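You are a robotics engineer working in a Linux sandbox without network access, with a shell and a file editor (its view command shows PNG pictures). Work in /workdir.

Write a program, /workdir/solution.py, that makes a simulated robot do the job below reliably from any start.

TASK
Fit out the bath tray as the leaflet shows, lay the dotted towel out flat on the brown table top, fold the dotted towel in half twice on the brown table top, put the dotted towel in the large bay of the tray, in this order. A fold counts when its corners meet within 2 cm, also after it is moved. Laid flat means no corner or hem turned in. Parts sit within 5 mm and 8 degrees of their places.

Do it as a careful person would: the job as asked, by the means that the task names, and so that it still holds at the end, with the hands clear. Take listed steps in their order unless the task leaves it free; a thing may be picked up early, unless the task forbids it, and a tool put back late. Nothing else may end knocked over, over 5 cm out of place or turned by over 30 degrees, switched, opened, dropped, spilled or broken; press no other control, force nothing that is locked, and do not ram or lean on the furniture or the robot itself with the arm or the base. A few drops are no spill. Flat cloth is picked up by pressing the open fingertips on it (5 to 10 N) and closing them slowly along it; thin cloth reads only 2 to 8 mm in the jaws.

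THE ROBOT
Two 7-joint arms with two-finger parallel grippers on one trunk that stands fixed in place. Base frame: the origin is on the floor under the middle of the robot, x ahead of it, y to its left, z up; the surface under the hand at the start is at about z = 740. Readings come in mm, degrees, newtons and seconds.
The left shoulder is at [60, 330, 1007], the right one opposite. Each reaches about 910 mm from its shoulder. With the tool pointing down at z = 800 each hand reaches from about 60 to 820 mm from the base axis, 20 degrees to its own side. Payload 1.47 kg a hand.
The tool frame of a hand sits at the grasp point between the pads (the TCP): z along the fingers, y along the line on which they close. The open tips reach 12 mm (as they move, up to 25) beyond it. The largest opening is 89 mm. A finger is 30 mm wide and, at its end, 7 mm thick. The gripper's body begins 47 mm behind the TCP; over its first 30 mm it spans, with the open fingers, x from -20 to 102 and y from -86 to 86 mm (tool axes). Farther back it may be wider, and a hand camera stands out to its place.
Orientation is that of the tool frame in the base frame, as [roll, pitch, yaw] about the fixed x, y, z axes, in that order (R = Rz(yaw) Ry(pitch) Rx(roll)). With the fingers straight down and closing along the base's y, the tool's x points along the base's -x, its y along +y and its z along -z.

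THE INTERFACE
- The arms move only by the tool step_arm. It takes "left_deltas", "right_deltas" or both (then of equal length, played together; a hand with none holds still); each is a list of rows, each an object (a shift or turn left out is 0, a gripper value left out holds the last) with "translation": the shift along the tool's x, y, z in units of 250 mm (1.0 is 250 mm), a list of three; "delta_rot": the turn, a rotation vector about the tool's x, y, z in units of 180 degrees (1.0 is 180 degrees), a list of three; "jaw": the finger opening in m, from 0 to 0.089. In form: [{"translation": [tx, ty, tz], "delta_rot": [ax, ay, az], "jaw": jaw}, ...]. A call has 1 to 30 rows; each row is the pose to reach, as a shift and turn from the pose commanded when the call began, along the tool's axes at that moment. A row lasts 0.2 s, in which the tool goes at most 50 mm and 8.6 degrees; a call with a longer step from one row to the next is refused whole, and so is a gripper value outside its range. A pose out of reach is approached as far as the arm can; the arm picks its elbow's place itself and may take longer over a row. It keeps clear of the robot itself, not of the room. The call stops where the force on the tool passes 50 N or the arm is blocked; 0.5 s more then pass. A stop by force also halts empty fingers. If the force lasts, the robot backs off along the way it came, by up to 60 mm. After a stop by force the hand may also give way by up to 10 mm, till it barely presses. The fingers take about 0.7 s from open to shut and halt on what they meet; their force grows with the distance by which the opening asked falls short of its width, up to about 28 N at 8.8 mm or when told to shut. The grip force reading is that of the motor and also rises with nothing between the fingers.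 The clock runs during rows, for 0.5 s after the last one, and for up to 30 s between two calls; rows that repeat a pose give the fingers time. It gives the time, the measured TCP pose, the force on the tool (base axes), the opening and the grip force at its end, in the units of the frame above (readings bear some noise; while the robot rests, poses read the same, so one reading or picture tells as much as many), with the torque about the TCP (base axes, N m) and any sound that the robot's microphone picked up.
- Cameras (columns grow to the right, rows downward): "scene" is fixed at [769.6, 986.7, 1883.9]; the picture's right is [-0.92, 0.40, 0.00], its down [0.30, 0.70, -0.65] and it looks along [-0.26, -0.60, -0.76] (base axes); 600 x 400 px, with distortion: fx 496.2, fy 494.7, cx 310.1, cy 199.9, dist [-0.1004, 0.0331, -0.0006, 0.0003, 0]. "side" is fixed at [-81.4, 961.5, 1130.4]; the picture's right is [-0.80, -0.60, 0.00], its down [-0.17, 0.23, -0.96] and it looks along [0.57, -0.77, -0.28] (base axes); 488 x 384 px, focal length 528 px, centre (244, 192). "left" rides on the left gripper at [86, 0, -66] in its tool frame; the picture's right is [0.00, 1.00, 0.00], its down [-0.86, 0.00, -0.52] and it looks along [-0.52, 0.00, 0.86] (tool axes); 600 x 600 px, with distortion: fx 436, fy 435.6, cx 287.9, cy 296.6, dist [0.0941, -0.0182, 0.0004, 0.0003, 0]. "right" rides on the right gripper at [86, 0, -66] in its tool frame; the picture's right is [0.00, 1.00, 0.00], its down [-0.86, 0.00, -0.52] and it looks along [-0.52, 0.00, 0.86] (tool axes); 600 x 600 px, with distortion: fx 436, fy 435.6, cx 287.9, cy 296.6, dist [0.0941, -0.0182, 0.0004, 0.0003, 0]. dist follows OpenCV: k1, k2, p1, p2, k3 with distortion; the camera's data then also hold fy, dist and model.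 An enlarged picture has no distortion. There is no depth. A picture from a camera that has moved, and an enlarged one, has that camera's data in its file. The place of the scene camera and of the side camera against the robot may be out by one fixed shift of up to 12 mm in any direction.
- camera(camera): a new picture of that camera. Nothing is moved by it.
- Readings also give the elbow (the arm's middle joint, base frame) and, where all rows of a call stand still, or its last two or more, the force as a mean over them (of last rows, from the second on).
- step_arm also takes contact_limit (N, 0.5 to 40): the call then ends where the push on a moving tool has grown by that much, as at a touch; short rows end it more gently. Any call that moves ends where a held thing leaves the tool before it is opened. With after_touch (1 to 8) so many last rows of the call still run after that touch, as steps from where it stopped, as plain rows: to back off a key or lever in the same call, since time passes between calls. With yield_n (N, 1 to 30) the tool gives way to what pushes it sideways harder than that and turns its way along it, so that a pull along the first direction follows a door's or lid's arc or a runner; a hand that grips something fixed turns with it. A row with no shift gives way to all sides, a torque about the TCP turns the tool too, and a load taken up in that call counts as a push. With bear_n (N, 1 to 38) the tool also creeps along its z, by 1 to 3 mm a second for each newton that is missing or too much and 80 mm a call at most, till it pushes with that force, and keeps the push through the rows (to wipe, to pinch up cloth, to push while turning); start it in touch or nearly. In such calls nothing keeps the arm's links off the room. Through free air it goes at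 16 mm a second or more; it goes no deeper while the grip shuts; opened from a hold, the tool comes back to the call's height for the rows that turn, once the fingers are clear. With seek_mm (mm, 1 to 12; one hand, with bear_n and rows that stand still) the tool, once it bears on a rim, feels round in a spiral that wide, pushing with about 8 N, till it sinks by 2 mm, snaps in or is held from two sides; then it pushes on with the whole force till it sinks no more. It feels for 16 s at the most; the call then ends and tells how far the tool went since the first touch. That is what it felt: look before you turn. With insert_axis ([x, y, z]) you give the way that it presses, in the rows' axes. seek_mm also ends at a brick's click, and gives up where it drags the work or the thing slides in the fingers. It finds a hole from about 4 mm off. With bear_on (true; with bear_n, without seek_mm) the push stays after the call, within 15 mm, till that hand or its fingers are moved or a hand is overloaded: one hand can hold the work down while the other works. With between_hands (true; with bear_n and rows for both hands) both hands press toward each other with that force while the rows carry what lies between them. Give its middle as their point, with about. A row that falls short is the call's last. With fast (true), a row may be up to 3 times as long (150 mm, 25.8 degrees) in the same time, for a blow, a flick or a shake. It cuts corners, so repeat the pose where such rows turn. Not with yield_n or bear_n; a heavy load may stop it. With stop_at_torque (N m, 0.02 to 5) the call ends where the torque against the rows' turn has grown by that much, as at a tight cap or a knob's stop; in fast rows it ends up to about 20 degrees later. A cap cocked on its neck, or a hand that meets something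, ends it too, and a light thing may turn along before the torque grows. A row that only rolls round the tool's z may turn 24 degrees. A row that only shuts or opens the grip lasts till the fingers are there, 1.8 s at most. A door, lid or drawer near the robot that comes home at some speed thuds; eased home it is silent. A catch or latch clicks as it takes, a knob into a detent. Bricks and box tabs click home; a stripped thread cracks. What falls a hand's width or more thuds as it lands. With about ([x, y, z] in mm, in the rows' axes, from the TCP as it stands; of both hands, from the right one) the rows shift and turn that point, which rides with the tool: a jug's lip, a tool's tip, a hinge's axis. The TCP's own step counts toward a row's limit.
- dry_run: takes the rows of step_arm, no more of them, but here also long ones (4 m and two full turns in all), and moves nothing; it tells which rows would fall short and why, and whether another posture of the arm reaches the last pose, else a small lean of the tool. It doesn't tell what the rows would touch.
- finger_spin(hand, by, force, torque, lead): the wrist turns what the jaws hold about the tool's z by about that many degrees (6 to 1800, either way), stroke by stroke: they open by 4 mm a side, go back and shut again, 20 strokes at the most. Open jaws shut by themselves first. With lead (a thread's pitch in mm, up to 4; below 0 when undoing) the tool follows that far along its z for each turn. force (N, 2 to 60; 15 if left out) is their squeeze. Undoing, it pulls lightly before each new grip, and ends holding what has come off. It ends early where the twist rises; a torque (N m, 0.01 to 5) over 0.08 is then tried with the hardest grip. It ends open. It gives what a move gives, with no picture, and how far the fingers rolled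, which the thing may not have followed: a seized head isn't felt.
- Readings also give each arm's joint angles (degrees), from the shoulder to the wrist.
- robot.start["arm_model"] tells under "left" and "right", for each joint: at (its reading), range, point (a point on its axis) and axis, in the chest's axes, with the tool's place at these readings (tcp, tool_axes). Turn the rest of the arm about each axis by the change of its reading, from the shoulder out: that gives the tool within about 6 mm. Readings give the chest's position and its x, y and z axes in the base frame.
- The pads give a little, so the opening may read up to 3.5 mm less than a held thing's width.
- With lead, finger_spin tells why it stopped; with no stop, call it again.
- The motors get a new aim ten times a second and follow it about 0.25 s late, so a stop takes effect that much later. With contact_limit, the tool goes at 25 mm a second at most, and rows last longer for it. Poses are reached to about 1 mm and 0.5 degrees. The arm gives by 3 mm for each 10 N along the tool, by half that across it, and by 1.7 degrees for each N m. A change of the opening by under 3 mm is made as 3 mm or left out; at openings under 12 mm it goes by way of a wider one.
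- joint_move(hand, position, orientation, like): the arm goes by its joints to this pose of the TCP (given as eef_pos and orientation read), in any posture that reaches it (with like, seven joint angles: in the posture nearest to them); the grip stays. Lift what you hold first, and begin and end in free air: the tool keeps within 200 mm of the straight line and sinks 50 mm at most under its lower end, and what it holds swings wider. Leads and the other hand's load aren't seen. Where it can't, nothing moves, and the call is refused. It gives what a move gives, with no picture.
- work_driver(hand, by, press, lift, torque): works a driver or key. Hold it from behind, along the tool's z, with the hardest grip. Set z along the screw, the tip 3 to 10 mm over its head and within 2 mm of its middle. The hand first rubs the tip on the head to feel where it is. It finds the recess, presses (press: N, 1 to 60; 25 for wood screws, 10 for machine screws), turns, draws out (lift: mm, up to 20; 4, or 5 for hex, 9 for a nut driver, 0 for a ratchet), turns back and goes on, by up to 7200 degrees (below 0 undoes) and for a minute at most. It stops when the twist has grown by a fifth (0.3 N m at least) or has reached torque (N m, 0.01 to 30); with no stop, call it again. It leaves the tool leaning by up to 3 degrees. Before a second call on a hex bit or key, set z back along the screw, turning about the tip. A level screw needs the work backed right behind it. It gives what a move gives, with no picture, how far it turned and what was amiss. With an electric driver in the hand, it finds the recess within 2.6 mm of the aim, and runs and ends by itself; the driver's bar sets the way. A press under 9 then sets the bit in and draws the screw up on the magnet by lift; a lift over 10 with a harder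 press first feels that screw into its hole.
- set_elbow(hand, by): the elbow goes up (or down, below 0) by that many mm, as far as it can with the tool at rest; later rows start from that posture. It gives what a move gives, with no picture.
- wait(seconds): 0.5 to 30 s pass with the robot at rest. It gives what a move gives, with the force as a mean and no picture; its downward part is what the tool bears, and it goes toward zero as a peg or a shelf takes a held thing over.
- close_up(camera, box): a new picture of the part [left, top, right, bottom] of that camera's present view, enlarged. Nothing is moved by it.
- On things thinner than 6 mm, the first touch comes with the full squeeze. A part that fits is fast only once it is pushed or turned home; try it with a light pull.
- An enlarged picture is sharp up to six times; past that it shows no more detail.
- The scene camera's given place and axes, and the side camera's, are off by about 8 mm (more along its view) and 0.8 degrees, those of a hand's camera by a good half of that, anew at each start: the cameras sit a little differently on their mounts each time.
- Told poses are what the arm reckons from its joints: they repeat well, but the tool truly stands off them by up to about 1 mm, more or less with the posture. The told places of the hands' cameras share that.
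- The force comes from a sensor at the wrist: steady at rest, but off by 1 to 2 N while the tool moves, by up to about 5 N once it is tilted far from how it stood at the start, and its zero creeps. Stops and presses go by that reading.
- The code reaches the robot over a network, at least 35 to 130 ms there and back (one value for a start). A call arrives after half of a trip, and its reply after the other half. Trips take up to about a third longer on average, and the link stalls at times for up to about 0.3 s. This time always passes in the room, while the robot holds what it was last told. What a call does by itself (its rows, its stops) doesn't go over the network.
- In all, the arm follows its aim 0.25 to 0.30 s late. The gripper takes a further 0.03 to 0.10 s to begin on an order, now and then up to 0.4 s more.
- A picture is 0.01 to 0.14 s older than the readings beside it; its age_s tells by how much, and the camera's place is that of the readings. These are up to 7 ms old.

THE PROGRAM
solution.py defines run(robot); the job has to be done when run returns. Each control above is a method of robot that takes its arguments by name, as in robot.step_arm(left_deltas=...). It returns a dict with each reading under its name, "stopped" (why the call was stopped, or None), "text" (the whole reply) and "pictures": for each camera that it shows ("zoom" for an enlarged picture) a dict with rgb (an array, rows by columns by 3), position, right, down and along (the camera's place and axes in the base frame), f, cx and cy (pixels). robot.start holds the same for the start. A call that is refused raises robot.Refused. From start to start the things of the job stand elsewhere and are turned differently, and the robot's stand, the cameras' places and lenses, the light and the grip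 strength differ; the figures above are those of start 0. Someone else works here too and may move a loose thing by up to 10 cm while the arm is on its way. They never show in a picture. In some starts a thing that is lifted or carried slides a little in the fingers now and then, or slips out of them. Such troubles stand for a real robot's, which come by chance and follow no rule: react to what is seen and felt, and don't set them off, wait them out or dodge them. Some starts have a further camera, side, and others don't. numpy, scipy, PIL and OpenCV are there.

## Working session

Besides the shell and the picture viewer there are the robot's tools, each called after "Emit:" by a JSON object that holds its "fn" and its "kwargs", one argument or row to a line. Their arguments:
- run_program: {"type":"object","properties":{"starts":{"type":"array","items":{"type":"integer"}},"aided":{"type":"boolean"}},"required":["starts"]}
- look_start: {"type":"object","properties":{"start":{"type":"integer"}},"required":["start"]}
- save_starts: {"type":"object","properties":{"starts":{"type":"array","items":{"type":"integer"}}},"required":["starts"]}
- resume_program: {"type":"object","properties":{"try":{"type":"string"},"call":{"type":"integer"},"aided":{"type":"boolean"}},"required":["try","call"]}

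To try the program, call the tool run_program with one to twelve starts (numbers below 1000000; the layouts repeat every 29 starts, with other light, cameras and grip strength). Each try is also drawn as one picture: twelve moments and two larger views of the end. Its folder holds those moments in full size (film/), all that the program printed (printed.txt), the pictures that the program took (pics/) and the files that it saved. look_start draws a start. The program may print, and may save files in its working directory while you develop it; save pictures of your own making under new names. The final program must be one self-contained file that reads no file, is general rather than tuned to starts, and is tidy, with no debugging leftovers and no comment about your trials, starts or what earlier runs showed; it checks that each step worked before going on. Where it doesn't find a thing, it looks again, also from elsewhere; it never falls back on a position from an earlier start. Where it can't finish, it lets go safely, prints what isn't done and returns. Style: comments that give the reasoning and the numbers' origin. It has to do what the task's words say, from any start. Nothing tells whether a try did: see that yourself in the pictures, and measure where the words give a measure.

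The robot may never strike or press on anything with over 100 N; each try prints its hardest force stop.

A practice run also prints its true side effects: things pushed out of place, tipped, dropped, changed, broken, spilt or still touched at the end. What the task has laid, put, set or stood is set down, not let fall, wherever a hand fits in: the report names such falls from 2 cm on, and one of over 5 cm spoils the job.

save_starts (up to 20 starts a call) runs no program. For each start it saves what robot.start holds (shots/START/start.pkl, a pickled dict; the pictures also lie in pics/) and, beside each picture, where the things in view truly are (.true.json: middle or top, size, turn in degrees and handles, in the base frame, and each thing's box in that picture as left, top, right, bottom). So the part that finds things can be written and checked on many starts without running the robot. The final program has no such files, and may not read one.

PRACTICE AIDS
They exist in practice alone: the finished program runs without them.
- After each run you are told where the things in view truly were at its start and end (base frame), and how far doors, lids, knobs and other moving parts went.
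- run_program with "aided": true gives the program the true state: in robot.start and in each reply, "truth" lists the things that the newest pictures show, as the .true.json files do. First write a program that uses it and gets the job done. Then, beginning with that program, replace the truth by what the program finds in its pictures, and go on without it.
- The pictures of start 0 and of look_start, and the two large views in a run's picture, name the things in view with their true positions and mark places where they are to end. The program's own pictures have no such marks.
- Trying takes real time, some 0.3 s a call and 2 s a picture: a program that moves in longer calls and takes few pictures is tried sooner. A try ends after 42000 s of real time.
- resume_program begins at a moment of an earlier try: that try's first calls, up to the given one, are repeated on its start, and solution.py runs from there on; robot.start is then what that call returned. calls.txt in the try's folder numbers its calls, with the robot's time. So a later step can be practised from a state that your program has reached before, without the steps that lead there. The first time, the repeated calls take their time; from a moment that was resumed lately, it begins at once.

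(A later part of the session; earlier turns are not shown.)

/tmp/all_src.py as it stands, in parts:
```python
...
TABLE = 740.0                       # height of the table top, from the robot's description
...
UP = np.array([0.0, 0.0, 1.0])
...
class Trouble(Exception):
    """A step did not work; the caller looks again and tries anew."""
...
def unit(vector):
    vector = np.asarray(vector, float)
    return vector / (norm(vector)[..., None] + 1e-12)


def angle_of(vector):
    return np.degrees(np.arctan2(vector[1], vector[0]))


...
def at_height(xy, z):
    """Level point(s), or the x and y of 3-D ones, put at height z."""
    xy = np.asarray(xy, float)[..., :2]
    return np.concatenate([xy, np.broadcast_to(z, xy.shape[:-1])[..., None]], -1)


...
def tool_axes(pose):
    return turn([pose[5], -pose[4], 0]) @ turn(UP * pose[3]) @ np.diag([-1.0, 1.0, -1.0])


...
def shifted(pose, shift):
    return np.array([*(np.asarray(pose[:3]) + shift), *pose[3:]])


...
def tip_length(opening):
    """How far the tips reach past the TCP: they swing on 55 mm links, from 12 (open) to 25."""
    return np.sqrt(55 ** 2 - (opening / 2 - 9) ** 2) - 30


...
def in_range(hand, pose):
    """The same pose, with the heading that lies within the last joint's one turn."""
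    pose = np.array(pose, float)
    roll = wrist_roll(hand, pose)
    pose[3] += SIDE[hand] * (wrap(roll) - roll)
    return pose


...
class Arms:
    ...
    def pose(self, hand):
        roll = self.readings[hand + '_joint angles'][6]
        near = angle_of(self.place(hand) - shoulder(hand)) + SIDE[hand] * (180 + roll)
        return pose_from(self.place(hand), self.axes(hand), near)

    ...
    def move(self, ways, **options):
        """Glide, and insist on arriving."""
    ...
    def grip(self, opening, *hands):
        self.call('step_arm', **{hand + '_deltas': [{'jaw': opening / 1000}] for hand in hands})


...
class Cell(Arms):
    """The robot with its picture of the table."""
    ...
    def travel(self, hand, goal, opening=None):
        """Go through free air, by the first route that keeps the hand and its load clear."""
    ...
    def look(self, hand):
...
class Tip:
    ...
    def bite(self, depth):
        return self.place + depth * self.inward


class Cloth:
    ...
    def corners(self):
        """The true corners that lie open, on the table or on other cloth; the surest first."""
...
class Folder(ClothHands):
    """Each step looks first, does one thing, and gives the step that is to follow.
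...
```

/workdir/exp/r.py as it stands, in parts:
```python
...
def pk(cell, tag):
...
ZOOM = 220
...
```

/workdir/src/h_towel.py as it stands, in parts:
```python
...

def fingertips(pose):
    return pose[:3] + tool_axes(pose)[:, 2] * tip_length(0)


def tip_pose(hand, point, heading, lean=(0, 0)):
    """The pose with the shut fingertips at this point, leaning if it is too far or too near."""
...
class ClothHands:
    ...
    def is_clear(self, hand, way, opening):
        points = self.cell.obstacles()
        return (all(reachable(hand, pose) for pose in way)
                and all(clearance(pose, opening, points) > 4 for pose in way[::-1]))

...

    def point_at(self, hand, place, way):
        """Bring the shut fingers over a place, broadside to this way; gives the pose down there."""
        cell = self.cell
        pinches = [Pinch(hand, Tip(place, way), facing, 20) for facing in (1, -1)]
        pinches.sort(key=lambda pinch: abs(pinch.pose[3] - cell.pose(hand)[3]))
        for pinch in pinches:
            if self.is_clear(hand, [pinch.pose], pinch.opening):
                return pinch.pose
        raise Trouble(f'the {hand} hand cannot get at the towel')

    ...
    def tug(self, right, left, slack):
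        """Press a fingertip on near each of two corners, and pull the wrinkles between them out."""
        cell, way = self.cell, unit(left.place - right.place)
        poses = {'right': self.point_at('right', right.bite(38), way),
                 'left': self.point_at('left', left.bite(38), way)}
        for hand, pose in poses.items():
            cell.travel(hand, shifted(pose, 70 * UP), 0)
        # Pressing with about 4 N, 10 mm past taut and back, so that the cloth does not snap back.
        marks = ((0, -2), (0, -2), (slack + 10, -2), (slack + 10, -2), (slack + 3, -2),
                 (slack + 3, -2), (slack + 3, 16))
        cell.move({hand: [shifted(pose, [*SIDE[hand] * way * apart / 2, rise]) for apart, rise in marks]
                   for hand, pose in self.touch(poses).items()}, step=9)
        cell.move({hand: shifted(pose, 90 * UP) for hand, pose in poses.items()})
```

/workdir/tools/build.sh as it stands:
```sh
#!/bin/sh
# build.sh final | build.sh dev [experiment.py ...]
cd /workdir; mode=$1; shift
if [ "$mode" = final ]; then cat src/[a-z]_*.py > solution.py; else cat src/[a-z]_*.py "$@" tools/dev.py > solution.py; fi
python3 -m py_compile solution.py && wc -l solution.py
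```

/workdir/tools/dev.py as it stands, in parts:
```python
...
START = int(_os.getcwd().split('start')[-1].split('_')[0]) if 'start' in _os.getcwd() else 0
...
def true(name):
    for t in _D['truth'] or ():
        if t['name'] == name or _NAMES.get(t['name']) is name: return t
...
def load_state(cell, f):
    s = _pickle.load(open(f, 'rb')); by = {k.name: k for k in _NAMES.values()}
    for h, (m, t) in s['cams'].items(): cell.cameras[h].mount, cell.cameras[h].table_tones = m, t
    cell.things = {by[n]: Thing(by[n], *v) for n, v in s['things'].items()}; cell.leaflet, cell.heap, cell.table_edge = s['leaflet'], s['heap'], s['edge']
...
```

```bash
cd /workdir && cat > /tmp/e.py <<'E'
s=open('/workdir/src/h_towel.py').read()
a=s.index("    def point_at("); b=s.index("        # Pressing with about 4 N")
s=s[:a]+'''    def point_at(self, hand, corner, marks):
        """Bring the shut fingers over a corner; gives their poses for (depth, height) marks."""
        cell = self.cell
        points = [at_height(corner.bite(depth), TABLE + height) for depth, height in marks]
        for lean, spins in itertools.product((0, 12, 24), ((90, -90), (45, -45, 135, -135))):
            headings = [in_range(hand, [*points[0], angle_of(corner.inward) + spin, 0, 0])[3]
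                        for spin in spins]
            for heading in sorted(headings, key=lambda heading: abs(heading - cell.pose(hand)[3])):
                way = [tip_pose(hand, point, heading, -lean * corner.inward) for point in points]
                if self.is_clear(hand, way, 4):
                    cell.grip(0, hand)
                    cell.travel(hand, shifted(way[0], 60 * UP))
                    return way
        raise Trouble(f'the {hand} hand cannot get at a corner')

    def skim(self, corners):
        """Stroke out these hands' corners, just clear of flat cloth, which would stick to the pads."""
        marks = ((55, 25), (55, 4.2), (-12, 4.2), (-12, 25))
        ways = {hand: self.point_at(hand, corner, marks) for hand, corner in corners.items()}
        self.cell.move({hand: way[0] for hand, way in ways.items()})
        self.cell.move(ways, step=12)
        self.cell.move({hand: shifted(way[0], 70 * UP) for hand, way in ways.items()})

    def tug(self, right, left, slack):
        """Press a fingertip on near each of two corners, and pull the wrinkles between them out."""
        cell, way = self.cell, unit(left.place - right.place)
        poses = {hand: self.point_at(hand, corner, [(38, 0)])[0]
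                 for hand, corner in (('right', right), ('left', left))}
'''+s[b:]
s=s.replace('''def fingertips(pose):
    return pose[:3] + tool_axes(pose)[:, 2] * tip_length(0)
''','''def fingertips(pose):
    """The middle of the shut fingers' ends (30 by 14), at the height of their lowest edge."""
    axes = tool_axes(pose)
    return pose[:3] + axes[:, 2] * tip_length(0) - UP * (abs(axes[2, :2]) @ [15, 7])
''')
open('/workdir/src/h_towel.py','w').write(s)
E
python3 /tmp/e.py; timeout 570 python3 tools/mocktest.py 3 7 9 10 16 17 22 26 2>&1 | cut -c1-230
cat > exp/r7.py <<'E'
def run(robot):
    global ZOOM
    cell = Cell(robot); load_state(cell, f'/workdir/runs/{"016" if START == 18 else "012"}_start{START}/state.pkl'); f = Folder(cell); cell.heap = np.empty((0, 3))
    f.centre = np.array(true('dotted towel')['centre'][:2], float); f.unstroked = [2, 3]; cell.view_tray = lambda: None
    def spread(): raise RuntimeError('would spread')
    f.spread = spread
    f.run(f.smooth)
_carry = Folder.carry
def carry(self, ways, step=30):
    global ZOOM
    _D['hangs'] = k = _D.get('hangs', 0) + 1; ZOOM = 220 if k == 1 else 150; n = 2 if k < 3 else 4
    self.cell.look('right'); _carry(self, {h: w[:n] for h, w in ways.items()}, step); pk(self.cell, f'hung{k}'); _carry(self, {h: w[n:] for h, w in ways.items()}, step); pk(self.cell, f'laid{k}')
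Folder.carry = carry
E
sed -i '/^Folder.hung = _hung/d' exp/r.py; tools/build.sh dev exp/r.py exp/r7.py
```

```text
## 3 (345.0, -207.0) [ 675. -142.] [10. 65.] cpu 1.1  sim 375 cpu 18
## 7 (395.0, -257.0) [ 741. -192.] [26. 65.] cpu 1.1  sim 356 cpu 17
## 9 (395.0, -157.0) [ 733. -112.] [18. 45.] cpu 1.3 
   FAIL skim in attempt | File "/tmp/all_src.py", line 1899, in smooth | File "/tmp/all_src.py", line 1674, in skim | File "/tmp/all_src.py", line 1669, in point_at | Trouble: the right hand cannot get at a corner sim 384 cpu 18
    call 84 right [ 706.  -92.  764. -315.   -0.    0.] gap 2
## 10 (245.0, -257.0) [ 583. -192.] [18. 65.] cpu 0.9  sim 372 cpu 17
## 16 (245.0, -157.0) [599. 108.] [ 34. 265.] cpu 0.9 
   FAIL skim in attempt | File "/tmp/all_src.py", line 1899, in smooth | File "/tmp/all_src.py", line 1674, in skim | File "/tmp/all_src.py", line 1669, in point_at | Trouble: the right hand cannot get at a corner sim 365 cpu 19
    call 105 right [579. 130. 764.   0.  -0.   0.] gap 2
## 17 (395.0, -207.0) [ 733. -122.] [18. 85.] cpu 1.2  sim 368 cpu 17
## 22 (395.0, -307.0) [ 725. -182.] [ 10. 125.] cpu 1.0  sim 371 cpu 17
## 26 (295.0, -207.0) [633.  58.] [ 18. 265.] cpu 1.0  sim 380 cpu 19
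2194 solution.py
```

Emit:
{"fn": "resume_program", "kwargs": {
  "try": "012_start18",
  "call": 109,
  "aided": true
}}

```text
start 18: the program ran to its end; ended at 337 s after 58 calls; force stops 0; side effects: none; picture: runs/021_start18/film.png
truly, at the start (base frame, mm): bottle stand middle [439.0, 316.0, 765.0], turned -89.0 degrees; small shampoo bottle middle [423.0, 465.0, 785.0], turned 150.0 degrees; small conditioner bottle middle [429.0, 242.0, 785.0], turned 57.0 degrees; small body wash bottle middle [496.0, 414.0, 785.0], turned 30.0 degrees; blue soap dish middle [663.0, 318.0, 765.0], turned 67.0 degrees; yuzu soap middle [728.0, 462.0, 753.0], turned -159.0 degrees; dotted towel middle [564.0, 29.0, 760.0], its own corners [[571.0, 30.0, 741.0], [669.0, -25.0, 746.0], [464.0, 15.0, 760.0], [398.0, 48.0, 741.0]], 23% lying open; brown table top top [690.0, 0.0, 740.0], turned -90.0 degrees; large bay of the tray top [525.0, -330.0, 746.0], turned -90.0 degrees; cypress bath tray middle [525.0, -300.0, 761.0], turned -90.0 degrees
truly, at the end (base frame, mm): bottle stand middle [626.0, 592.0, 765.0], turned -60.0 degrees; small shampoo bottle middle [423.0, 465.0, 785.0], turned 150.0 degrees; small conditioner bottle middle [405.0, 593.0, 785.0], turned 114.0 degrees; small body wash bottle middle [485.0, 593.0, 785.0], turned 51.0 degrees; blue soap dish middle [535.0, 452.0, 765.0], turned 83.0 degrees; yuzu soap middle [725.0, 472.0, 753.0], turned -158.0 degrees; dotted towel middle [598.0, 52.0, 741.0], its own corners [[448.0, -156.0, 741.0], [767.0, -136.0, 741.0], [746.0, 265.0, 750.0], [433.0, 242.0, 758.0]], 99% lying open; brown table top top [690.0, 0.0, 740.0], turned -90.0 degrees; large bay of the tray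 top [525.0, -330.0, 746.0], turned -90.0 degrees; leaflet middle [882.0, -51.0, 873.0], turned -90.0 degrees; cypress bath tray middle [525.0, -300.0, 761.0], turned -90.0 degrees
EXC
```

```bash
cd /workdir; ls; ls src tools exp runs | head -150; wc -l src/*; grep -E 'PEEK|TOP|PINCHED|Trace|Error|Trying' runs/021_start18/log.txt | sed 's/tips.*//' | cut -c1-200 | tail -40
```

```text
__pycache__
exp
pics
runs
shots
solution.py
src
start0
tools
exp:
e2.py
e3.py
h_towel_old.txt
lib0.py
lib1.py
quick.py
r.py
r1.py
r2.py
r3.py
r4.py
r5.py
r6.py
r7.py
t1.py
t2.py
tlib.py

runs:
003_start0
004_start18
004_start26
004_start3
005_start1
005_start15
005_start18
005_start2
005_start20
005_start25
005_start26
005_start3
006_start10
006_start14
006_start17
006_start2
006_start20
006_start21
006_start23
006_start24
006_start26
006_start4
006_start7
006_start9
007_start10
007_start2
007_start22
007_start24
008_start0
008_start10
008_start2
008_start22
008_start24
008_start26
009_start0
009_start10
009_start2
009_start22
009_start24
009_start26
010_start0
010_start10
010_start2
010_start20
010_start22
010_start24
010_start26
010_start7
011_start0
011_start1
011_start10
011_start2
011_start20
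011_start22
011_start24
011_start26
011_start3
011_start4
011_start7
011_start9
012_start11
012_start12
012_start13
012_start15
012_start18
012_start19
012_start25
012_start27
012_start28
012_start5
012_start6
012_start8
013_start18
014_start25
015_start18
016_start18
017_start18
018_start25
019_start25
020_start25
021_start18

src:
a_rig.py
b_models.py
c_vision.py
d_scene.py
e_cell.py
f_parts.py
g_cloth.py
h_towel.py
i_fold.py
z_run.py

tools:
brief.py
build.sh
ctops.py
cview.py
dev.py
layouts.pkl
mock.py
mocktest.py
part.sh
pinches.py
rooms.pkl
rooms.py
sheet.py
sub.py
sum.sh
tops.py
vload.py
vs.py
zs.py
  213 src/a_rig.py
  146 src/b_models.py
  240 src/c_vision.py
   99 src/d_scene.py
  296 src/e_cell.py
  287 src/f_parts.py
  167 src/g_cloth.py
  241 src/h_towel.py
  324 src/i_fold.py
   10 src/z_run.py
 2023 total
[2 217s 1160r] TOP view0 area 0.955 [[361,-79,741],[678,-59,741],[682,322,751],[382,309,750]] open 0.94 top 758.0  frame [[361,-77],[397,332],[683,-65],[684,318]] sides [322,287,410,383] blunt [1,5,7,
[14 240s 1245r] TOP view2 area 1.000 [[388,-105,741],[706,-85,741],[694,316,750],[386,286,754]] open 0.98 top 755.0  frame [[389,-102],[394,307],[710,-94],[695,312]] sides [321,301,410,407] blunt [2,5
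[24 259s 1316r] TOP view4 area 1.004 [[418,-135,741],[736,-110,741],[719,291,750],[417,261,760]] open 0.99 top 760.0  frame [[420,-131],[399,277],[740,-118],[719,287]] sides [321,320,409,406] blunt [2
[37 288s 1422r] TOP view5 area 1.011 [[420,-135,741],[737,-111,741],[719,291,749],[406,271,758]] open 0.99 top 758.0  frame [[421,-133],[400,276],[743,-120],[720,288]] sides [322,320,409,408] blunt [1
[45 307s 1482r] TOP view6 area 1.009 [[420,-135,741],[737,-111,741],[719,291,749],[406,271,758]] open 0.99 top 758.0  frame [[421,-132],[400,275],[742,-120],[719,287]] sides [322,319,408,408] blunt [2
[53 324s 1535r] TOP view7 area 1.010 [[420,-136,741],[737,-111,741],[719,291,749],[407,271,758]] open 0.99 top 758.0  frame [[421,-133],[400,275],[743,-120],[719,288]] sides [322,319,409,409] blunt [2
[58 337s 1581r] Traceback (most recent call last):
    def spread(): raise RuntimeError('would spread')
RuntimeError: would spread
```

```bash
cd /workdir; cat src/i_fold.py
```

```text
# ---------------------------------------------------------------------------------------------
# Spreading, folding and stowing the towel
# ---------------------------------------------------------------------------------------------

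# Lines between the corners of the flat towel's frame, from right to left, and their lengths.
SPANS = {(0, 1): LONG, (2, 3): LONG, (0, 3): np.hypot(LONG, SHORT), (2, 1): np.hypot(LONG, SHORT)}
INSET = 10.0            # of a folding pinch from the hem: the hem itself is held, and hangs straight


def corner_way(hand, points, facing, share):
    """Poses that lay a corner down along a trail without twisting it.

    One hem is spanned between the hands, and the other leaves the jaws downward at first and
    backward in the end. The cloth stays smooth if the pads' lower edge halves the angle between
    the two; `facing` tells which way the tool's x then points.
    """
    way = []
    for point, (cos, sin) in zip(points, toward([90, 100, 130, 165, 180])):
        edge = facing * unit([-share * cos, -SIDE[hand], 0.7 * sin])
        down = unit(edge * edge[2] - UP)
        pose = pose_from(point, np.array([edge, np.cross(down, edge), down]).T, way[-1][3] if way else 0)
        way.append(tip_pose(hand, point, (pose if way else in_range(hand, pose))[3], pose[4:]))
    return way


class Folder(ClothHands):
    """Each step looks first, does one thing, and gives the step that is to follow.

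    Pinched corners keep a kink, so the folds leave them alone: the towel is lifted by the line
    on which it is to be folded, its halves fall together, and it is laid down again.
    """

    def __init__(self, cell):
        super().__init__(cell)
        self.shunned = []       # places where pinching has led nowhere
        self.corner = self.find_room()

    def tray_side(self):
        return self.cell.things[TRAY].skin[:, 1].max()

    def find_room(self):
        """Where the flat towel's far right corner had best be, with room for the hands all round."""
        nearest = np.array([self.cell.table_edge + SHORT, self.tray_side()])
        points = self.cell.obstacles()
        points = points[points[:, 2] < TABLE + 130][::2]
        tree = cKDTree(points[:, :2])

        def room(corner):
            tips = map(Tip, corner + grid((-SHORT, 0), (0, LONG)), grid((1, -1), (1, -1)))
            pinches = list(map(corner_pinch, ('right', 'left') * 2, tips, (-1, 1, 1, -1)))
            spares = [spare_reach(pinch.hand, pinch.pose) for pinch in pinches]
            towel = corner + grid(np.linspace(-SHORT, 0, 30), np.linspace(0, LONG, 30))
            gaps = [clearance(pinch.pose, pinch.opening, points) for pinch in pinches]
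            gaps += [corner[0] - nearest[0] - 5, 2 * tree.query(towel)[0].min(),
                     min(spares) - 5, 505 - max(spares)]
            return -np.exp(-np.array(gaps) / 12).sum() - sum(pinch.strain for pinch in pinches)

        return max(nearest + grid(range(10, 140, 8), range(45, 270, 20)), key=room)

    # Spreading ---------------------------------------------------------------------------------

    def promise(self, pinch):
        return pinch.tip.score - 0.4 * sum(norm(place - pinch.tip.place) < 40 for place in self.shunned)

    def merit(self, pair):
        """How much two pinches promise: most do two true corners with a long hem between them."""
        left, right = (self.cell.pose(pinch.hand) if pinch.hand in self.holds else pinch.pose
                       for pinch in pair)
        line = (left - right)[:2]
        swing = wrap(angle_of(line) - 90)
        if norm(line) < 170 or abs(swing) > 120:
            return -np.inf
        merit = min(norm(line), 330) / 600 - abs(swing) / 900 - 0.8 * (norm(line) > LONG + 20)
        for pinch in pair:
            if pinch.hand not in self.holds:
                tip, to_other = pinch.tip, -SIDE[pinch.hand] * unit(line)
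                merit += self.promise(pinch)
                if tip.hems is not None:
                    merit += (tip.hems @ to_other > 0.85) @ [0.5, -0.3]
                # Turning to the hang should not wind the cloth round.
                twist = wrap(angle_of(tip.inward) - angle_of(to_other))
                merit -= abs(pinch.pose[3] - 180 * SIDE[pinch.hand] - swing - twist) / 600
        return merit

    def choose(self, cloth):
        """Pinches for the empty hands; a single one if no two hands can take it at once."""
        tips, options = cloth.tips(), {}
        for hand in SIDE:
            pinches = (corner_pinch(hand, tip, facing) for tip in tips for facing in (1, -1))
            options[hand] = ([self.holds[hand]] if hand in self.holds
                             else list(filter(self.can_pinch, pinches)))
        best = max(itertools.product(*options.values()), key=self.merit, default=None)
        if best and self.merit(best) > -1:
            return [pinch for pinch in best if pinch.hand not in self.holds]
        singles = options['left'] + options['right']
        if self.holds or not singles:
            raise Trouble('the towel offers no place to take it by')
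        return [max(singles, key=self.promise)]

    def stretch(self):
        """Hang the towel between the hands and part them till it is taut; gives the span."""
        cell = self.cell
        poses = {hand: cell.pose(hand) for hand in SIDE}
        left, right = (fingertips(pose) for pose in poses.values())
        apart, swing = norm((left - right)[:2]), wrap(angle_of(left - right) - 90)
        span = min(apart - 10, 340)
        start, top = (left + right) / 2, at_height(self.corner + [-260, LONG / 2], TABLE + 320)
        ways = {hand: [] for hand in SIDE}
        for share, rise in ((0, 0.25), (0.25, 0.65), (0.5, 0.9), (0.75, 1), (1, 1)):
            middle = start + (top - start) * [share, share, rise]
            half = at_height(toward(90 + (1 - share) * swing), 0) * (apart + rise * (span - apart)) / 2
            for hand, pose in poses.items():
                heading = pose[3] + share * (180 * SIDE[hand] - pose[3])
                ways[hand].append(tip_pose(hand, middle + SIDE[hand] * half, heading))
        self.carry(ways, 45)
        cell.glide({hand: shifted(way[-1], [0, SIDE[hand] * (440 - span) / 2, 0])
                    for hand, way in ways.items()}, step=5, contact_limit=2.5)
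        return norm(fingertips(cell.pose('left')) - fingertips(cell.pose('right')))

    def lay_plans(self, span, drop, facings=None):
        """Ways from the hang down and ahead to where the far hem is to lie, the best first."""
        shifts = ([0, 0], [-8, 10], [-16, 25], [-30, 45], [10, -10], [-45, 70])
        for shift, share in itertools.product(shifts, (1, 0.6, 0.25)):
            ways = {}
            for hand in SIDE:
                end = self.corner + shift + [-0.7 * BITE, 0.7 * BITE + span * (hand == 'left')]
                points = trail(end, AHEAD, drop, drop, 7)
                ways[hand] = (corner_way(hand, points, facings[hand], share) if facings
                              else [tip_pose(hand, point, 180 * SIDE[hand]) for point in points])
            yield ways

    def lay_by_hem(self, span):
        facings = {}
        for hand, pinch in self.holds.items():
            tip, other = pinch.tip, self.holds[OTHER[hand]].tip
            hem = other.place - tip.place if tip.hems is None else tip.hems[0]
            facings[hand] = np.sign(tool_axes(pinch.pose)[:2, 0] @ hem)
        self.carry(self.first_clear(self.lay_plans(span - 1, SHORT - 0.7 * BITE, facings)), 35)
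        self.let_go({hand: unit(AHEAD + SIDE[hand] * LEFTWARD) for hand in SIDE})

    def lay_by_diagonal(self, span):
        """It comes to lie with its two other corners open; the surer hand keeps its hold."""
        self.carry(self.first_clear(self.lay_plans(span - 10, 245)), 35)
        surer = max(SIDE, key=lambda hand: self.holds[hand].tip.score)
        tip = self.holds[surer].tip
        tip.place = self.cell.place(surer)[:2]
        freed = list(SIDE) if tip.hems is None else [OTHER[surer]]
        self.shunned = [self.cell.place(freed[0])[:2]]
        self.let_go({hand: SIDE[hand] * LEFTWARD for hand in freed})

    def draw_out(self, hand):
        """Lift the towel with one hand, and lay it down at its full length along the table."""
        cell = self.cell
        cell.park(OTHER[hand])
        pose, outward = cell.pose(hand), SIDE[hand] * LEFTWARD
        roll = np.clip(wrist_roll(hand, pose), -150, 150)

        def with_roll(point):
            heading = angle_of(point - shoulder(hand)) + SIDE[hand] * (180 + roll)
            return tip_pose(hand, point, heading)

        end = np.array([self.corner[0] - 190, self.tray_side() + 330]) + 235 * outward
        ways = self.first_clear({hand: list(map(with_roll, trail(end, outward, 370, run, 7)))}
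                                for run in (370, 300, 230))
        cell.travel(hand, with_roll(at_height(fingertips(pose), TABLE + 420)))
        self.carry(ways, 45)
        self.centre = end - 210 * outward
        self.let_go({hand: 0 * outward})

    def spread(self):
        """Take the towel by two points and lay it down anew; the span tells which they were."""
        pinches = self.choose(self.overview(520))
        self.shunned += [pinch.tip.place for pinch in pinches]
        self.take(*pinches)
        self.shunned, self.centre = [], self.corner + [-SHORT / 2, LONG / 2]
        span = self.stretch() if len(self.holds) == 2 else 0
        # Between the jaws a short hem spans about 270, a long one 360 and a diagonal 450.
        if 320 < span < 415:
            self.lay_by_hem(span)
            self.unstroked = [2, 3]
            return self.smooth
        if span > 320:
            self.lay_by_diagonal(span)
        else:
            self.put_down()
        return self.spread

    def put_down(self):
        """Leave the towel to the hand that more surely has a corner, and let that lay it down."""
        keeper = max(self.holds, key=lambda hand: self.holds[hand].tip.score)
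        if self.holds.pop(OTHER[keeper], None):
            self.cell.grip(OPEN, OTHER[keeper])
        self.draw_out(keeper)

    def smooth(self):
        """Stroke the corners and pull out wrinkles; fold the towel once it lies flat."""
        cloth = self.overview(520)
        frame = cloth.frame()
        slacks = {(a, b): length - norm(frame[a].place - frame[b].place)
                  for (a, b), length in SPANS.items()}
        slackest = max(slacks, key=slacks.get)
        if slacks[slackest] > 50 or cloth.area < 0.88 * LONG * SHORT:
            return self.spread
        curled = self.unstroked + [k for k in range(4) if cloth.falls_short(frame[k].place) > 6]
        self.unstroked = []
        if curled:
            for pair in {k // 2 for k in curled}:
                self.skim({('right', 'left')[k % 2]: frame[k] for k in curled if k // 2 == pair})
        elif slacks[slackest] > 7:
            self.tug(*(frame[k] for k in slackest), slacks[slackest])
        elif cloth.area < 0.965 * LONG * SHORT:
            return self.spread
        else:
            self.fold_first(cloth)
            return self.fold_second
        return self.smooth

    # Folding -----------------------------------------------------------------------------------

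    def fold_first(self, cloth):
        """Lift it by the middles of its short hems, and lay it with the crease toward the robot."""
        cell = self.cell
        right, left = cloth.middle(0, 2), cloth.middle(1, 3)
        across = right.inward[::-1] * [1, -1]
        span = norm(left.place - right.place) - 2 * INSET + 4       # a little taut
        ends = [np.array([max(cell.table_edge + ahead, 300), self.tray_side() + aside])
                for aside in (255, 290, 330, 370) for ahead in (70, 45)]
        ways = self.first_clear(
            {hand: [tip_pose(hand, point, 90 * SIDE[hand])
                    for point in trail(end + SIDE[hand] * span / 2 * LEFTWARD, -AHEAD, 135, 165, 8)]
             for hand in SIDE} for end in ends)
        self.take(*[Pinch(hand, Tip(hem.bite(INSET), across), SIDE[hand], 62)
                    for hand, hem in (('right', right), ('left', left))])
        self.carry({hand: [tip_pose(hand, at_height(cell.place(hand), TABLE + 170), way[0][3]), *way]
                    for hand, way in ways.items()})
        self.centre = np.mean([way[-1][:2] for way in ways.values()], 0) + 55 * AHEAD
        self.let_go({hand: -AHEAD for hand in SIDE}, 3 * LAYER)

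    def fold_second(self):
        """Lift the strip by its middle, and lay it with the new crease toward the tray.

        A pinch takes both layers only at the first crease. The ridge that it raises runs right
        across, and is then gripped deep in its middle, so that the towel hangs level.
        """
        cell, cloth = self.cell, self.overview(440)
        if self.misfit(cloth, (SHORT / 2, LONG), (2, 3)) > self.tolerance:
            return self.spread
        crease = cloth.middle(0, 1)
        middle = crease.bite(SHORT / 4)
        end = np.array([middle[0], self.tray_side() + 130])
        points = [at_height(middle, TABLE + 225), *trail(end, -LEFTWARD, 195, 215, 12)]
        ways = self.first_clear([{'right': [tip_pose('right', point, -180) for point in points]}])
        cell.park('left')
        self.take(Pinch('right', Tip(crease.bite(14), cloth.middle(0, 2).inward), 1, 66))
        over = shifted(cell.pose('right'), [*middle - crease.bite(14), 0])
        cell.grip(30, 'right')
        cell.move({'right': [over, lifted_to(over, TABLE + tip_length(0) + 9)]}, step=15)
        cell.grip(0, 'right')
        self.carry(ways)
        self.centre = end + 75 * LEFTWARD
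        self.let_go({'right': -LEFTWARD}, 5 * LAYER)
        return self.stow

    def misfit(self, cloth, size, open_corners):
        return np.abs(cloth.sides() - np.repeat(size, 2)).max()

    def stow(self):
        """Take it by the second crease, and trail it into the bay over the tray's far wall."""
        cell, cloth = self.cell, self.overview(340)
        if self.misfit(cloth, (SHORT / 2, LONG / 2), (3,)) > self.tolerance:
            return self.spread
        cell.park('left')
        cell.view_tray()
        tray, crease = cell.things[TRAY], cloth.middle(0, 2)
        floor = tray.world(BAY_FLOOR)
        pinch = Pinch('right', crease, 1, STOW_BITE + 10, STOW_BITE, layers=4)
        way = [tip_pose('right', at_height(crease.bite(depth), TABLE + height), pinch.pose[3])
               for depth, height in ((80, 110), (130, 200), (130, 300))]
        way += [tip_pose('right', floor + tray.axes @ [ahead, 0, height], wrap(tray.yaw) - 270)
                for ahead, height in ((150, 295), (155, 180), (90, 145), (10, 80), (-42, 35), (STOW_BITE - 110, 14))]
        ways = self.first_clear([{'right': way}])
        self.take(pinch)
        self.carry(ways)
        self.centre = floor[:2]
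        self.let_go({'right': 0 * AHEAD}, 22)
        return self.inspect

    def inspect(self):
        cloth = self.overview(340, 'right')
        return None

    def recover(self):
        """Lift the empty hands clear, and lay down what still hangs."""
        cell = self.cell
        self.holds = {hand: pinch for hand, pinch in self.holds.items() if self.has_cloth(hand)}
        for hand in SIDE:
            if cell.place(hand)[2] < TABLE + 80:
                self.holds.pop(hand, None)
                cell.grip(30, hand)
                cell.glide({hand: lifted_to(cell.pose(hand), TABLE + 150)})
        if self.holds:
            self.put_down()

    def run(self, step=None):
        step, repeats = step or self.spread, 0
        self.tolerance = 45
        for _ in range(ROUNDS):
            try:
                following = step()
            except Trouble as trouble:
                print(f'Trying again: {trouble}.')
                following = step
                self.recover()
            if following is None:
                return
            repeats = repeats + 1 if following == step else 0
            step = following if repeats < 6 else self.spread
        raise Trouble('the towel is not done')


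ROUNDS = 16
STOW_BITE = 50
```

```bash
cd /workdir; cat src/h_towel.py
```

```text
# ---------------------------------------------------------------------------------------------
# Handling cloth
# ---------------------------------------------------------------------------------------------

LAYER = 1.9             # the cloth's thickness, as the fingertips feel it
BITE = 36.0             # how far in from a corner the inner finger comes down
AHEAD, LEFTWARD = np.eye(2)


def fingertips(pose):
    """The middle of the shut fingers' ends (30 by 14), at the height of their lowest edge."""
    axes = tool_axes(pose)
    return pose[:3] + axes[:, 2] * tip_length(0) - UP * (abs(axes[2, :2]) @ [15, 7])


def tip_pose(hand, point, heading, lean=(0, 0)):
    """The pose with the shut fingertips at this point, leaning if it is too far or too near."""
    pose = np.array([*point, heading, *lean], float)
    outward = unit(pose[:2] - shoulder(hand)[:2])
    for _ in range(20):
        pose[:3] += point - fingertips(pose)
        spare = spare_reach(hand, pose)
        if 14 < spare < 500:
            break
        pose[4:] += 2 * outward * np.sign(100 - spare)
    return pose


def trail(end, forward, drop, run, thickness):
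    """Points for the fingertips that lay down cloth which hangs `drop` below them.

    Its lower end lands while the hand is already moving on, so it trails and is not tucked under.
    """
    marks = ((run + 55, drop + 35), (0.8 * run, 0.8 * drop), (0.42 * run, 0.38 * drop),
             (30, thickness + 20), (0, thickness))
    return [at_height(end - back * forward, TABLE + height) for back, height in marks]


class Pinch:
    """A hand's way to take cloth: the jaws close along the tip's inward way.

    With a `bite`, the inner finger comes down that far in from the edge and stays, while the
    outer one sweeps the edge up to it. Without, both close on the tip's place and raise a ridge.
    """

    def __init__(self, hand, tip, facing, opening, bite=None, layers=1):
        self.hand, self.tip, self.facing, self.opening, self.bite = hand, tip, facing, opening, bite
        point = at_height(tip.bite(bite - opening / 2 if bite else 0), TABLE)
        pose = in_range(hand, [*point, angle_of(tip.inward) + 90 * facing, 0, 0])
        roll = wrist_roll(hand, pose)
        heading = pose[3] + SIDE[hand] * (np.clip(roll, -158, 158) - roll)
        self.inward = toward(heading - 90 * facing)
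        # At the edge of several layers it leans, so that the outer finger meets the table.
        lean = self.inward * np.degrees(LAYER * (layers - 1) / opening)
        self.pose = tip_pose(hand, point, heading, lean)
        self.strain = norm(self.pose[4:] - lean)
        self.hover = tip_pose(hand, point + 140 * UP, heading)


def corner_pinch(hand, tip, facing):
    return Pinch(hand, tip, facing, BITE + 10, BITE)


class ClothHands:
    """Looks at the towel, takes it, carries it and lets go of it."""

    def __init__(self, cell):
        self.cell = cell
        self.centre = None      # about where the towel is
        self.outline = None     # as the last overview showed it
        self.holds = {}         # by hand: the pinch with which it has the towel

    # Looking -----------------------------------------------------------------------------------

    def find(self):
        cell = self.cell
        for lookouts in (LOOKOUTS, MORE_LOOKOUTS):
            if len(cell.heap) == 0:
                cell.note_heap([view for hand in SIDE for view in cell.scan(hand, lookouts)])
        if len(cell.heap) == 0:
            raise Trouble('the towel was not found')
        self.centre, cell.heap = np.median(cell.heap, 0)[:2], np.empty((0, 3))

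    def overview(self, height, hand='left'):
        """See the whole towel from above, with a hand that holds nothing."""
        cell = self.cell
        if self.centre is None:
            self.find()
        if hand in self.holds or not self.holds and self.centre[1] < -180:
            hand = 'right'
        if OTHER[hand] not in self.holds:
            cell.park(OTHER[hand])
        for _ in range(3):
            # Aimed short of the middle, as the fingers fill the picture's lowest third.
            point = at_height(self.centre - 0.22 * height * AHEAD, TABLE)
            view = cell.look_at(hand, point, height, 180, 10)
            cloth = Cloth(view, self.centre, 330, covers=cell.hand_parts(OTHER[hand]))
            if cloth.area < 5000:
                self.centre = None
                raise Trouble('the towel is no longer where it was')
            last, self.centre, self.outline = self.centre, cloth.box().mean(0), cloth.outline
            if self.holds or not cloth.cut.any() or norm(self.centre - last) < 15:
                break
        return cloth

    def aim(self, pinch, leeway):
        """Go over the place and look again; a corner is measured anew from there."""
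        cell, hand, tip = self.cell, pinch.hand, pinch.tip
        cell.travel(hand, pinch.hover, OPEN)
        cloth = Cloth(cell.look(hand), tip.place, 110, covers=cell.hand_parts(OTHER[hand]))
        for seen in cloth.tips() if pinch.bite == BITE else ():
            shift = norm(seen.place - tip.place)
            if shift < leeway and seen.inward @ tip.inward > 0.6:
                aimed = corner_pinch(hand, seen, pinch.facing)
                better = seen.hems is not None or tip.hems is None or shift > 10
                return aimed if better and self.can_pinch(aimed) else pinch
        shifts = cKDTree(self.outline).query(cloth.outline[~cloth.cut])[0]
        if len(shifts) == 0 or np.quantile(shifts, 0.6) > leeway / 2:
            raise Trouble('the towel has moved')
        return pinch

    # Taking and letting go ---------------------------------------------------------------------

    def is_clear(self, hand, way, opening):
        points = self.cell.obstacles()
        return (all(reachable(hand, pose) for pose in way)
                and all(clearance(pose, opening, points) > 4 for pose in way[::-1]))

    def first_clear(self, plans):
        for ways in plans:
            if all(self.is_clear(hand, way, 40) for hand, way in ways.items()):
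                return ways
        raise Trouble('there is no room to lay the towel')

    def can_pinch(self, pinch):
        return (pinch.strain < 7 and pinch.pose[0] > self.cell.table_edge
                and self.is_clear(pinch.hand, [pinch.hover, pinch.pose], pinch.opening))

    def touch(self, poses):
        """Feel down toward these poses; gives them as they are at the first touch."""
        cell, touches = self.cell, {}
        cell.move({hand: shifted(pose, 20 * UP) for hand, pose in poses.items()})
        for hand, pose in poses.items():
            cell.glide({hand: shifted(pose, -5 * UP)}, step=3.5, contact_limit=3)
            touches[hand] = lifted_to(pose, cell.place(hand)[2] + 0.3 * max(cell.force(hand)[2], 0))
        return touches

    def close_on(self, pinches):
        """Press the open fingertips down, shut them slowly and lift what they have."""
        cell, opening = self.cell, pinches[0].opening
        cell.grip(opening, *[pinch.hand for pinch in pinches])
        touches = self.touch({pinch.hand: pinch.pose for pinch in pinches})
        openings = np.r_[opening, np.linspace(opening, 0, int(opening / 6) + 2), 0, 0]
        # Arm and pads give 0.45 mm a newton, so 3.5 mm past the first touch press with 8 N. The
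        # tips reach farther as they shut, which they do a row late.
        rises = tip_length(np.minimum(openings + 5, opening)) - tip_length(opening) - 3.5
        rises[1::2] += 0.4      # a row that moved the fingers alone would wait for them
        paths = {}
        for pinch in pinches:
            drifts = np.outer(opening - openings, pinch.inward) * (0.5 if pinch.bite else 0)
            paths[pinch.hand] = [shifted(touches[pinch.hand], by) for by in at_height(drifts, rises)]
        cell.play(paths, openings)
        cell.glide({hand: shifted(path[-1], 25 * UP) for hand, path in paths.items()}, step=15)
        self.holds.update({pinch.hand: pinch for pinch in pinches if self.has_cloth(pinch.hand)})

    def has_cloth(self, hand):
        return self.cell.opening(hand) > 1.0

    def take(self, *pinches):
        """Pinch with these hands at once; one that misses looks and tries again."""
        if not all(map(self.can_pinch, pinches)):
            raise Trouble('the hands cannot take the towel where it lies')
        for leeway in (25, 50, 50):
            self.close_on([self.aim(pinch, leeway) for pinch in pinches])
            pinches = [pinch for pinch in pinches if pinch.hand not in self.holds]
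            if not pinches:
                return
        raise Trouble(f'the {pinches[0].hand} hand does not get hold of the towel')

    def carry(self, ways, step=30):
        self.cell.move(ways, step=step)
        if not all(map(self.has_cloth, self.holds)):
            raise Trouble('the towel slipped out')

    def let_go(self, outwards, height=2):
        """Open, and lay the pinched end flat with the inner finger, as the cloth keeps a bend.

        The finger swings round the bend, so it presses the end down and does not drag the towel.
        """
        cell, paths = self.cell, {}
        swing = ((5, 8), (11, 8), (15, 12), (15, 18), (30, 18), (37, 10), (39, 0), (39, 0),
                 (39, 25), (25, 65), (10, 105))
        for hand, outward in outwards.items():
            pose = cell.pose(hand)
            root = at_height(fingertips(pose), TABLE + height)
            for share in (1, 0.75, 0.5, 0):
                paths[hand] = [tip_pose(hand, root + [*share * out * outward, rise], pose[3])
                               for out, rise in swing]
                if self.is_clear(hand, paths[hand], 30):
                    break
            self.holds.pop(hand, None)
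        cell.play(paths, [30] * len(swing))

    # Smoothing ---------------------------------------------------------------------------------

    def point_at(self, hand, corner, marks):
        """Bring the shut fingers over a corner; gives their poses for (depth, height) marks."""
        cell = self.cell
        points = [at_height(corner.bite(depth), TABLE + height) for depth, height in marks]
        for lean, spins in itertools.product((0, 12, 24), ((90, -90), (45, -45, 135, -135))):
            headings = [in_range(hand, [*points[0], angle_of(corner.inward) + spin, 0, 0])[3]
                        for spin in spins]
            for heading in sorted(headings, key=lambda heading: abs(heading - cell.pose(hand)[3])):
                way = [tip_pose(hand, point, heading, -lean * corner.inward) for point in points]
                if self.is_clear(hand, way, 4):
                    cell.grip(0, hand)
                    cell.travel(hand, shifted(way[0], 60 * UP))
                    return way
        raise Trouble(f'the {hand} hand cannot get at a corner')

    def skim(self, corners):
        """Stroke out these hands' corners, just clear of flat cloth, which would stick to the pads."""
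        marks = ((55, 25), (55, 4.2), (-12, 4.2), (-12, 25))
        ways = {hand: self.point_at(hand, corner, marks) for hand, corner in corners.items()}
        self.cell.move({hand: way[0] for hand, way in ways.items()})
        self.cell.move(ways, step=12)
        self.cell.move({hand: shifted(way[0], 70 * UP) for hand, way in ways.items()})

    def tug(self, right, left, slack):
        """Press a fingertip on near each of two corners, and pull the wrinkles between them out."""
        cell, way = self.cell, unit(left.place - right.place)
        poses = {hand: self.point_at(hand, corner, [(38, 0)])[0]
                 for hand, corner in (('right', right), ('left', left))}
        # Pressing with about 4 N, 10 mm past taut and back, so that the cloth does not snap back.
        marks = ((0, -2), (0, -2), (slack + 10, -2), (slack + 10, -2), (slack + 3, -2),
                 (slack + 3, -2), (slack + 3, 16))
        cell.move({hand: [shifted(pose, [*SIDE[hand] * way * apart / 2, rise]) for apart, rise in marks]
                   for hand, pose in self.touch(poses).items()}, step=9)
        cell.move({hand: shifted(pose, 90 * UP) for hand, pose in poses.items()})
```

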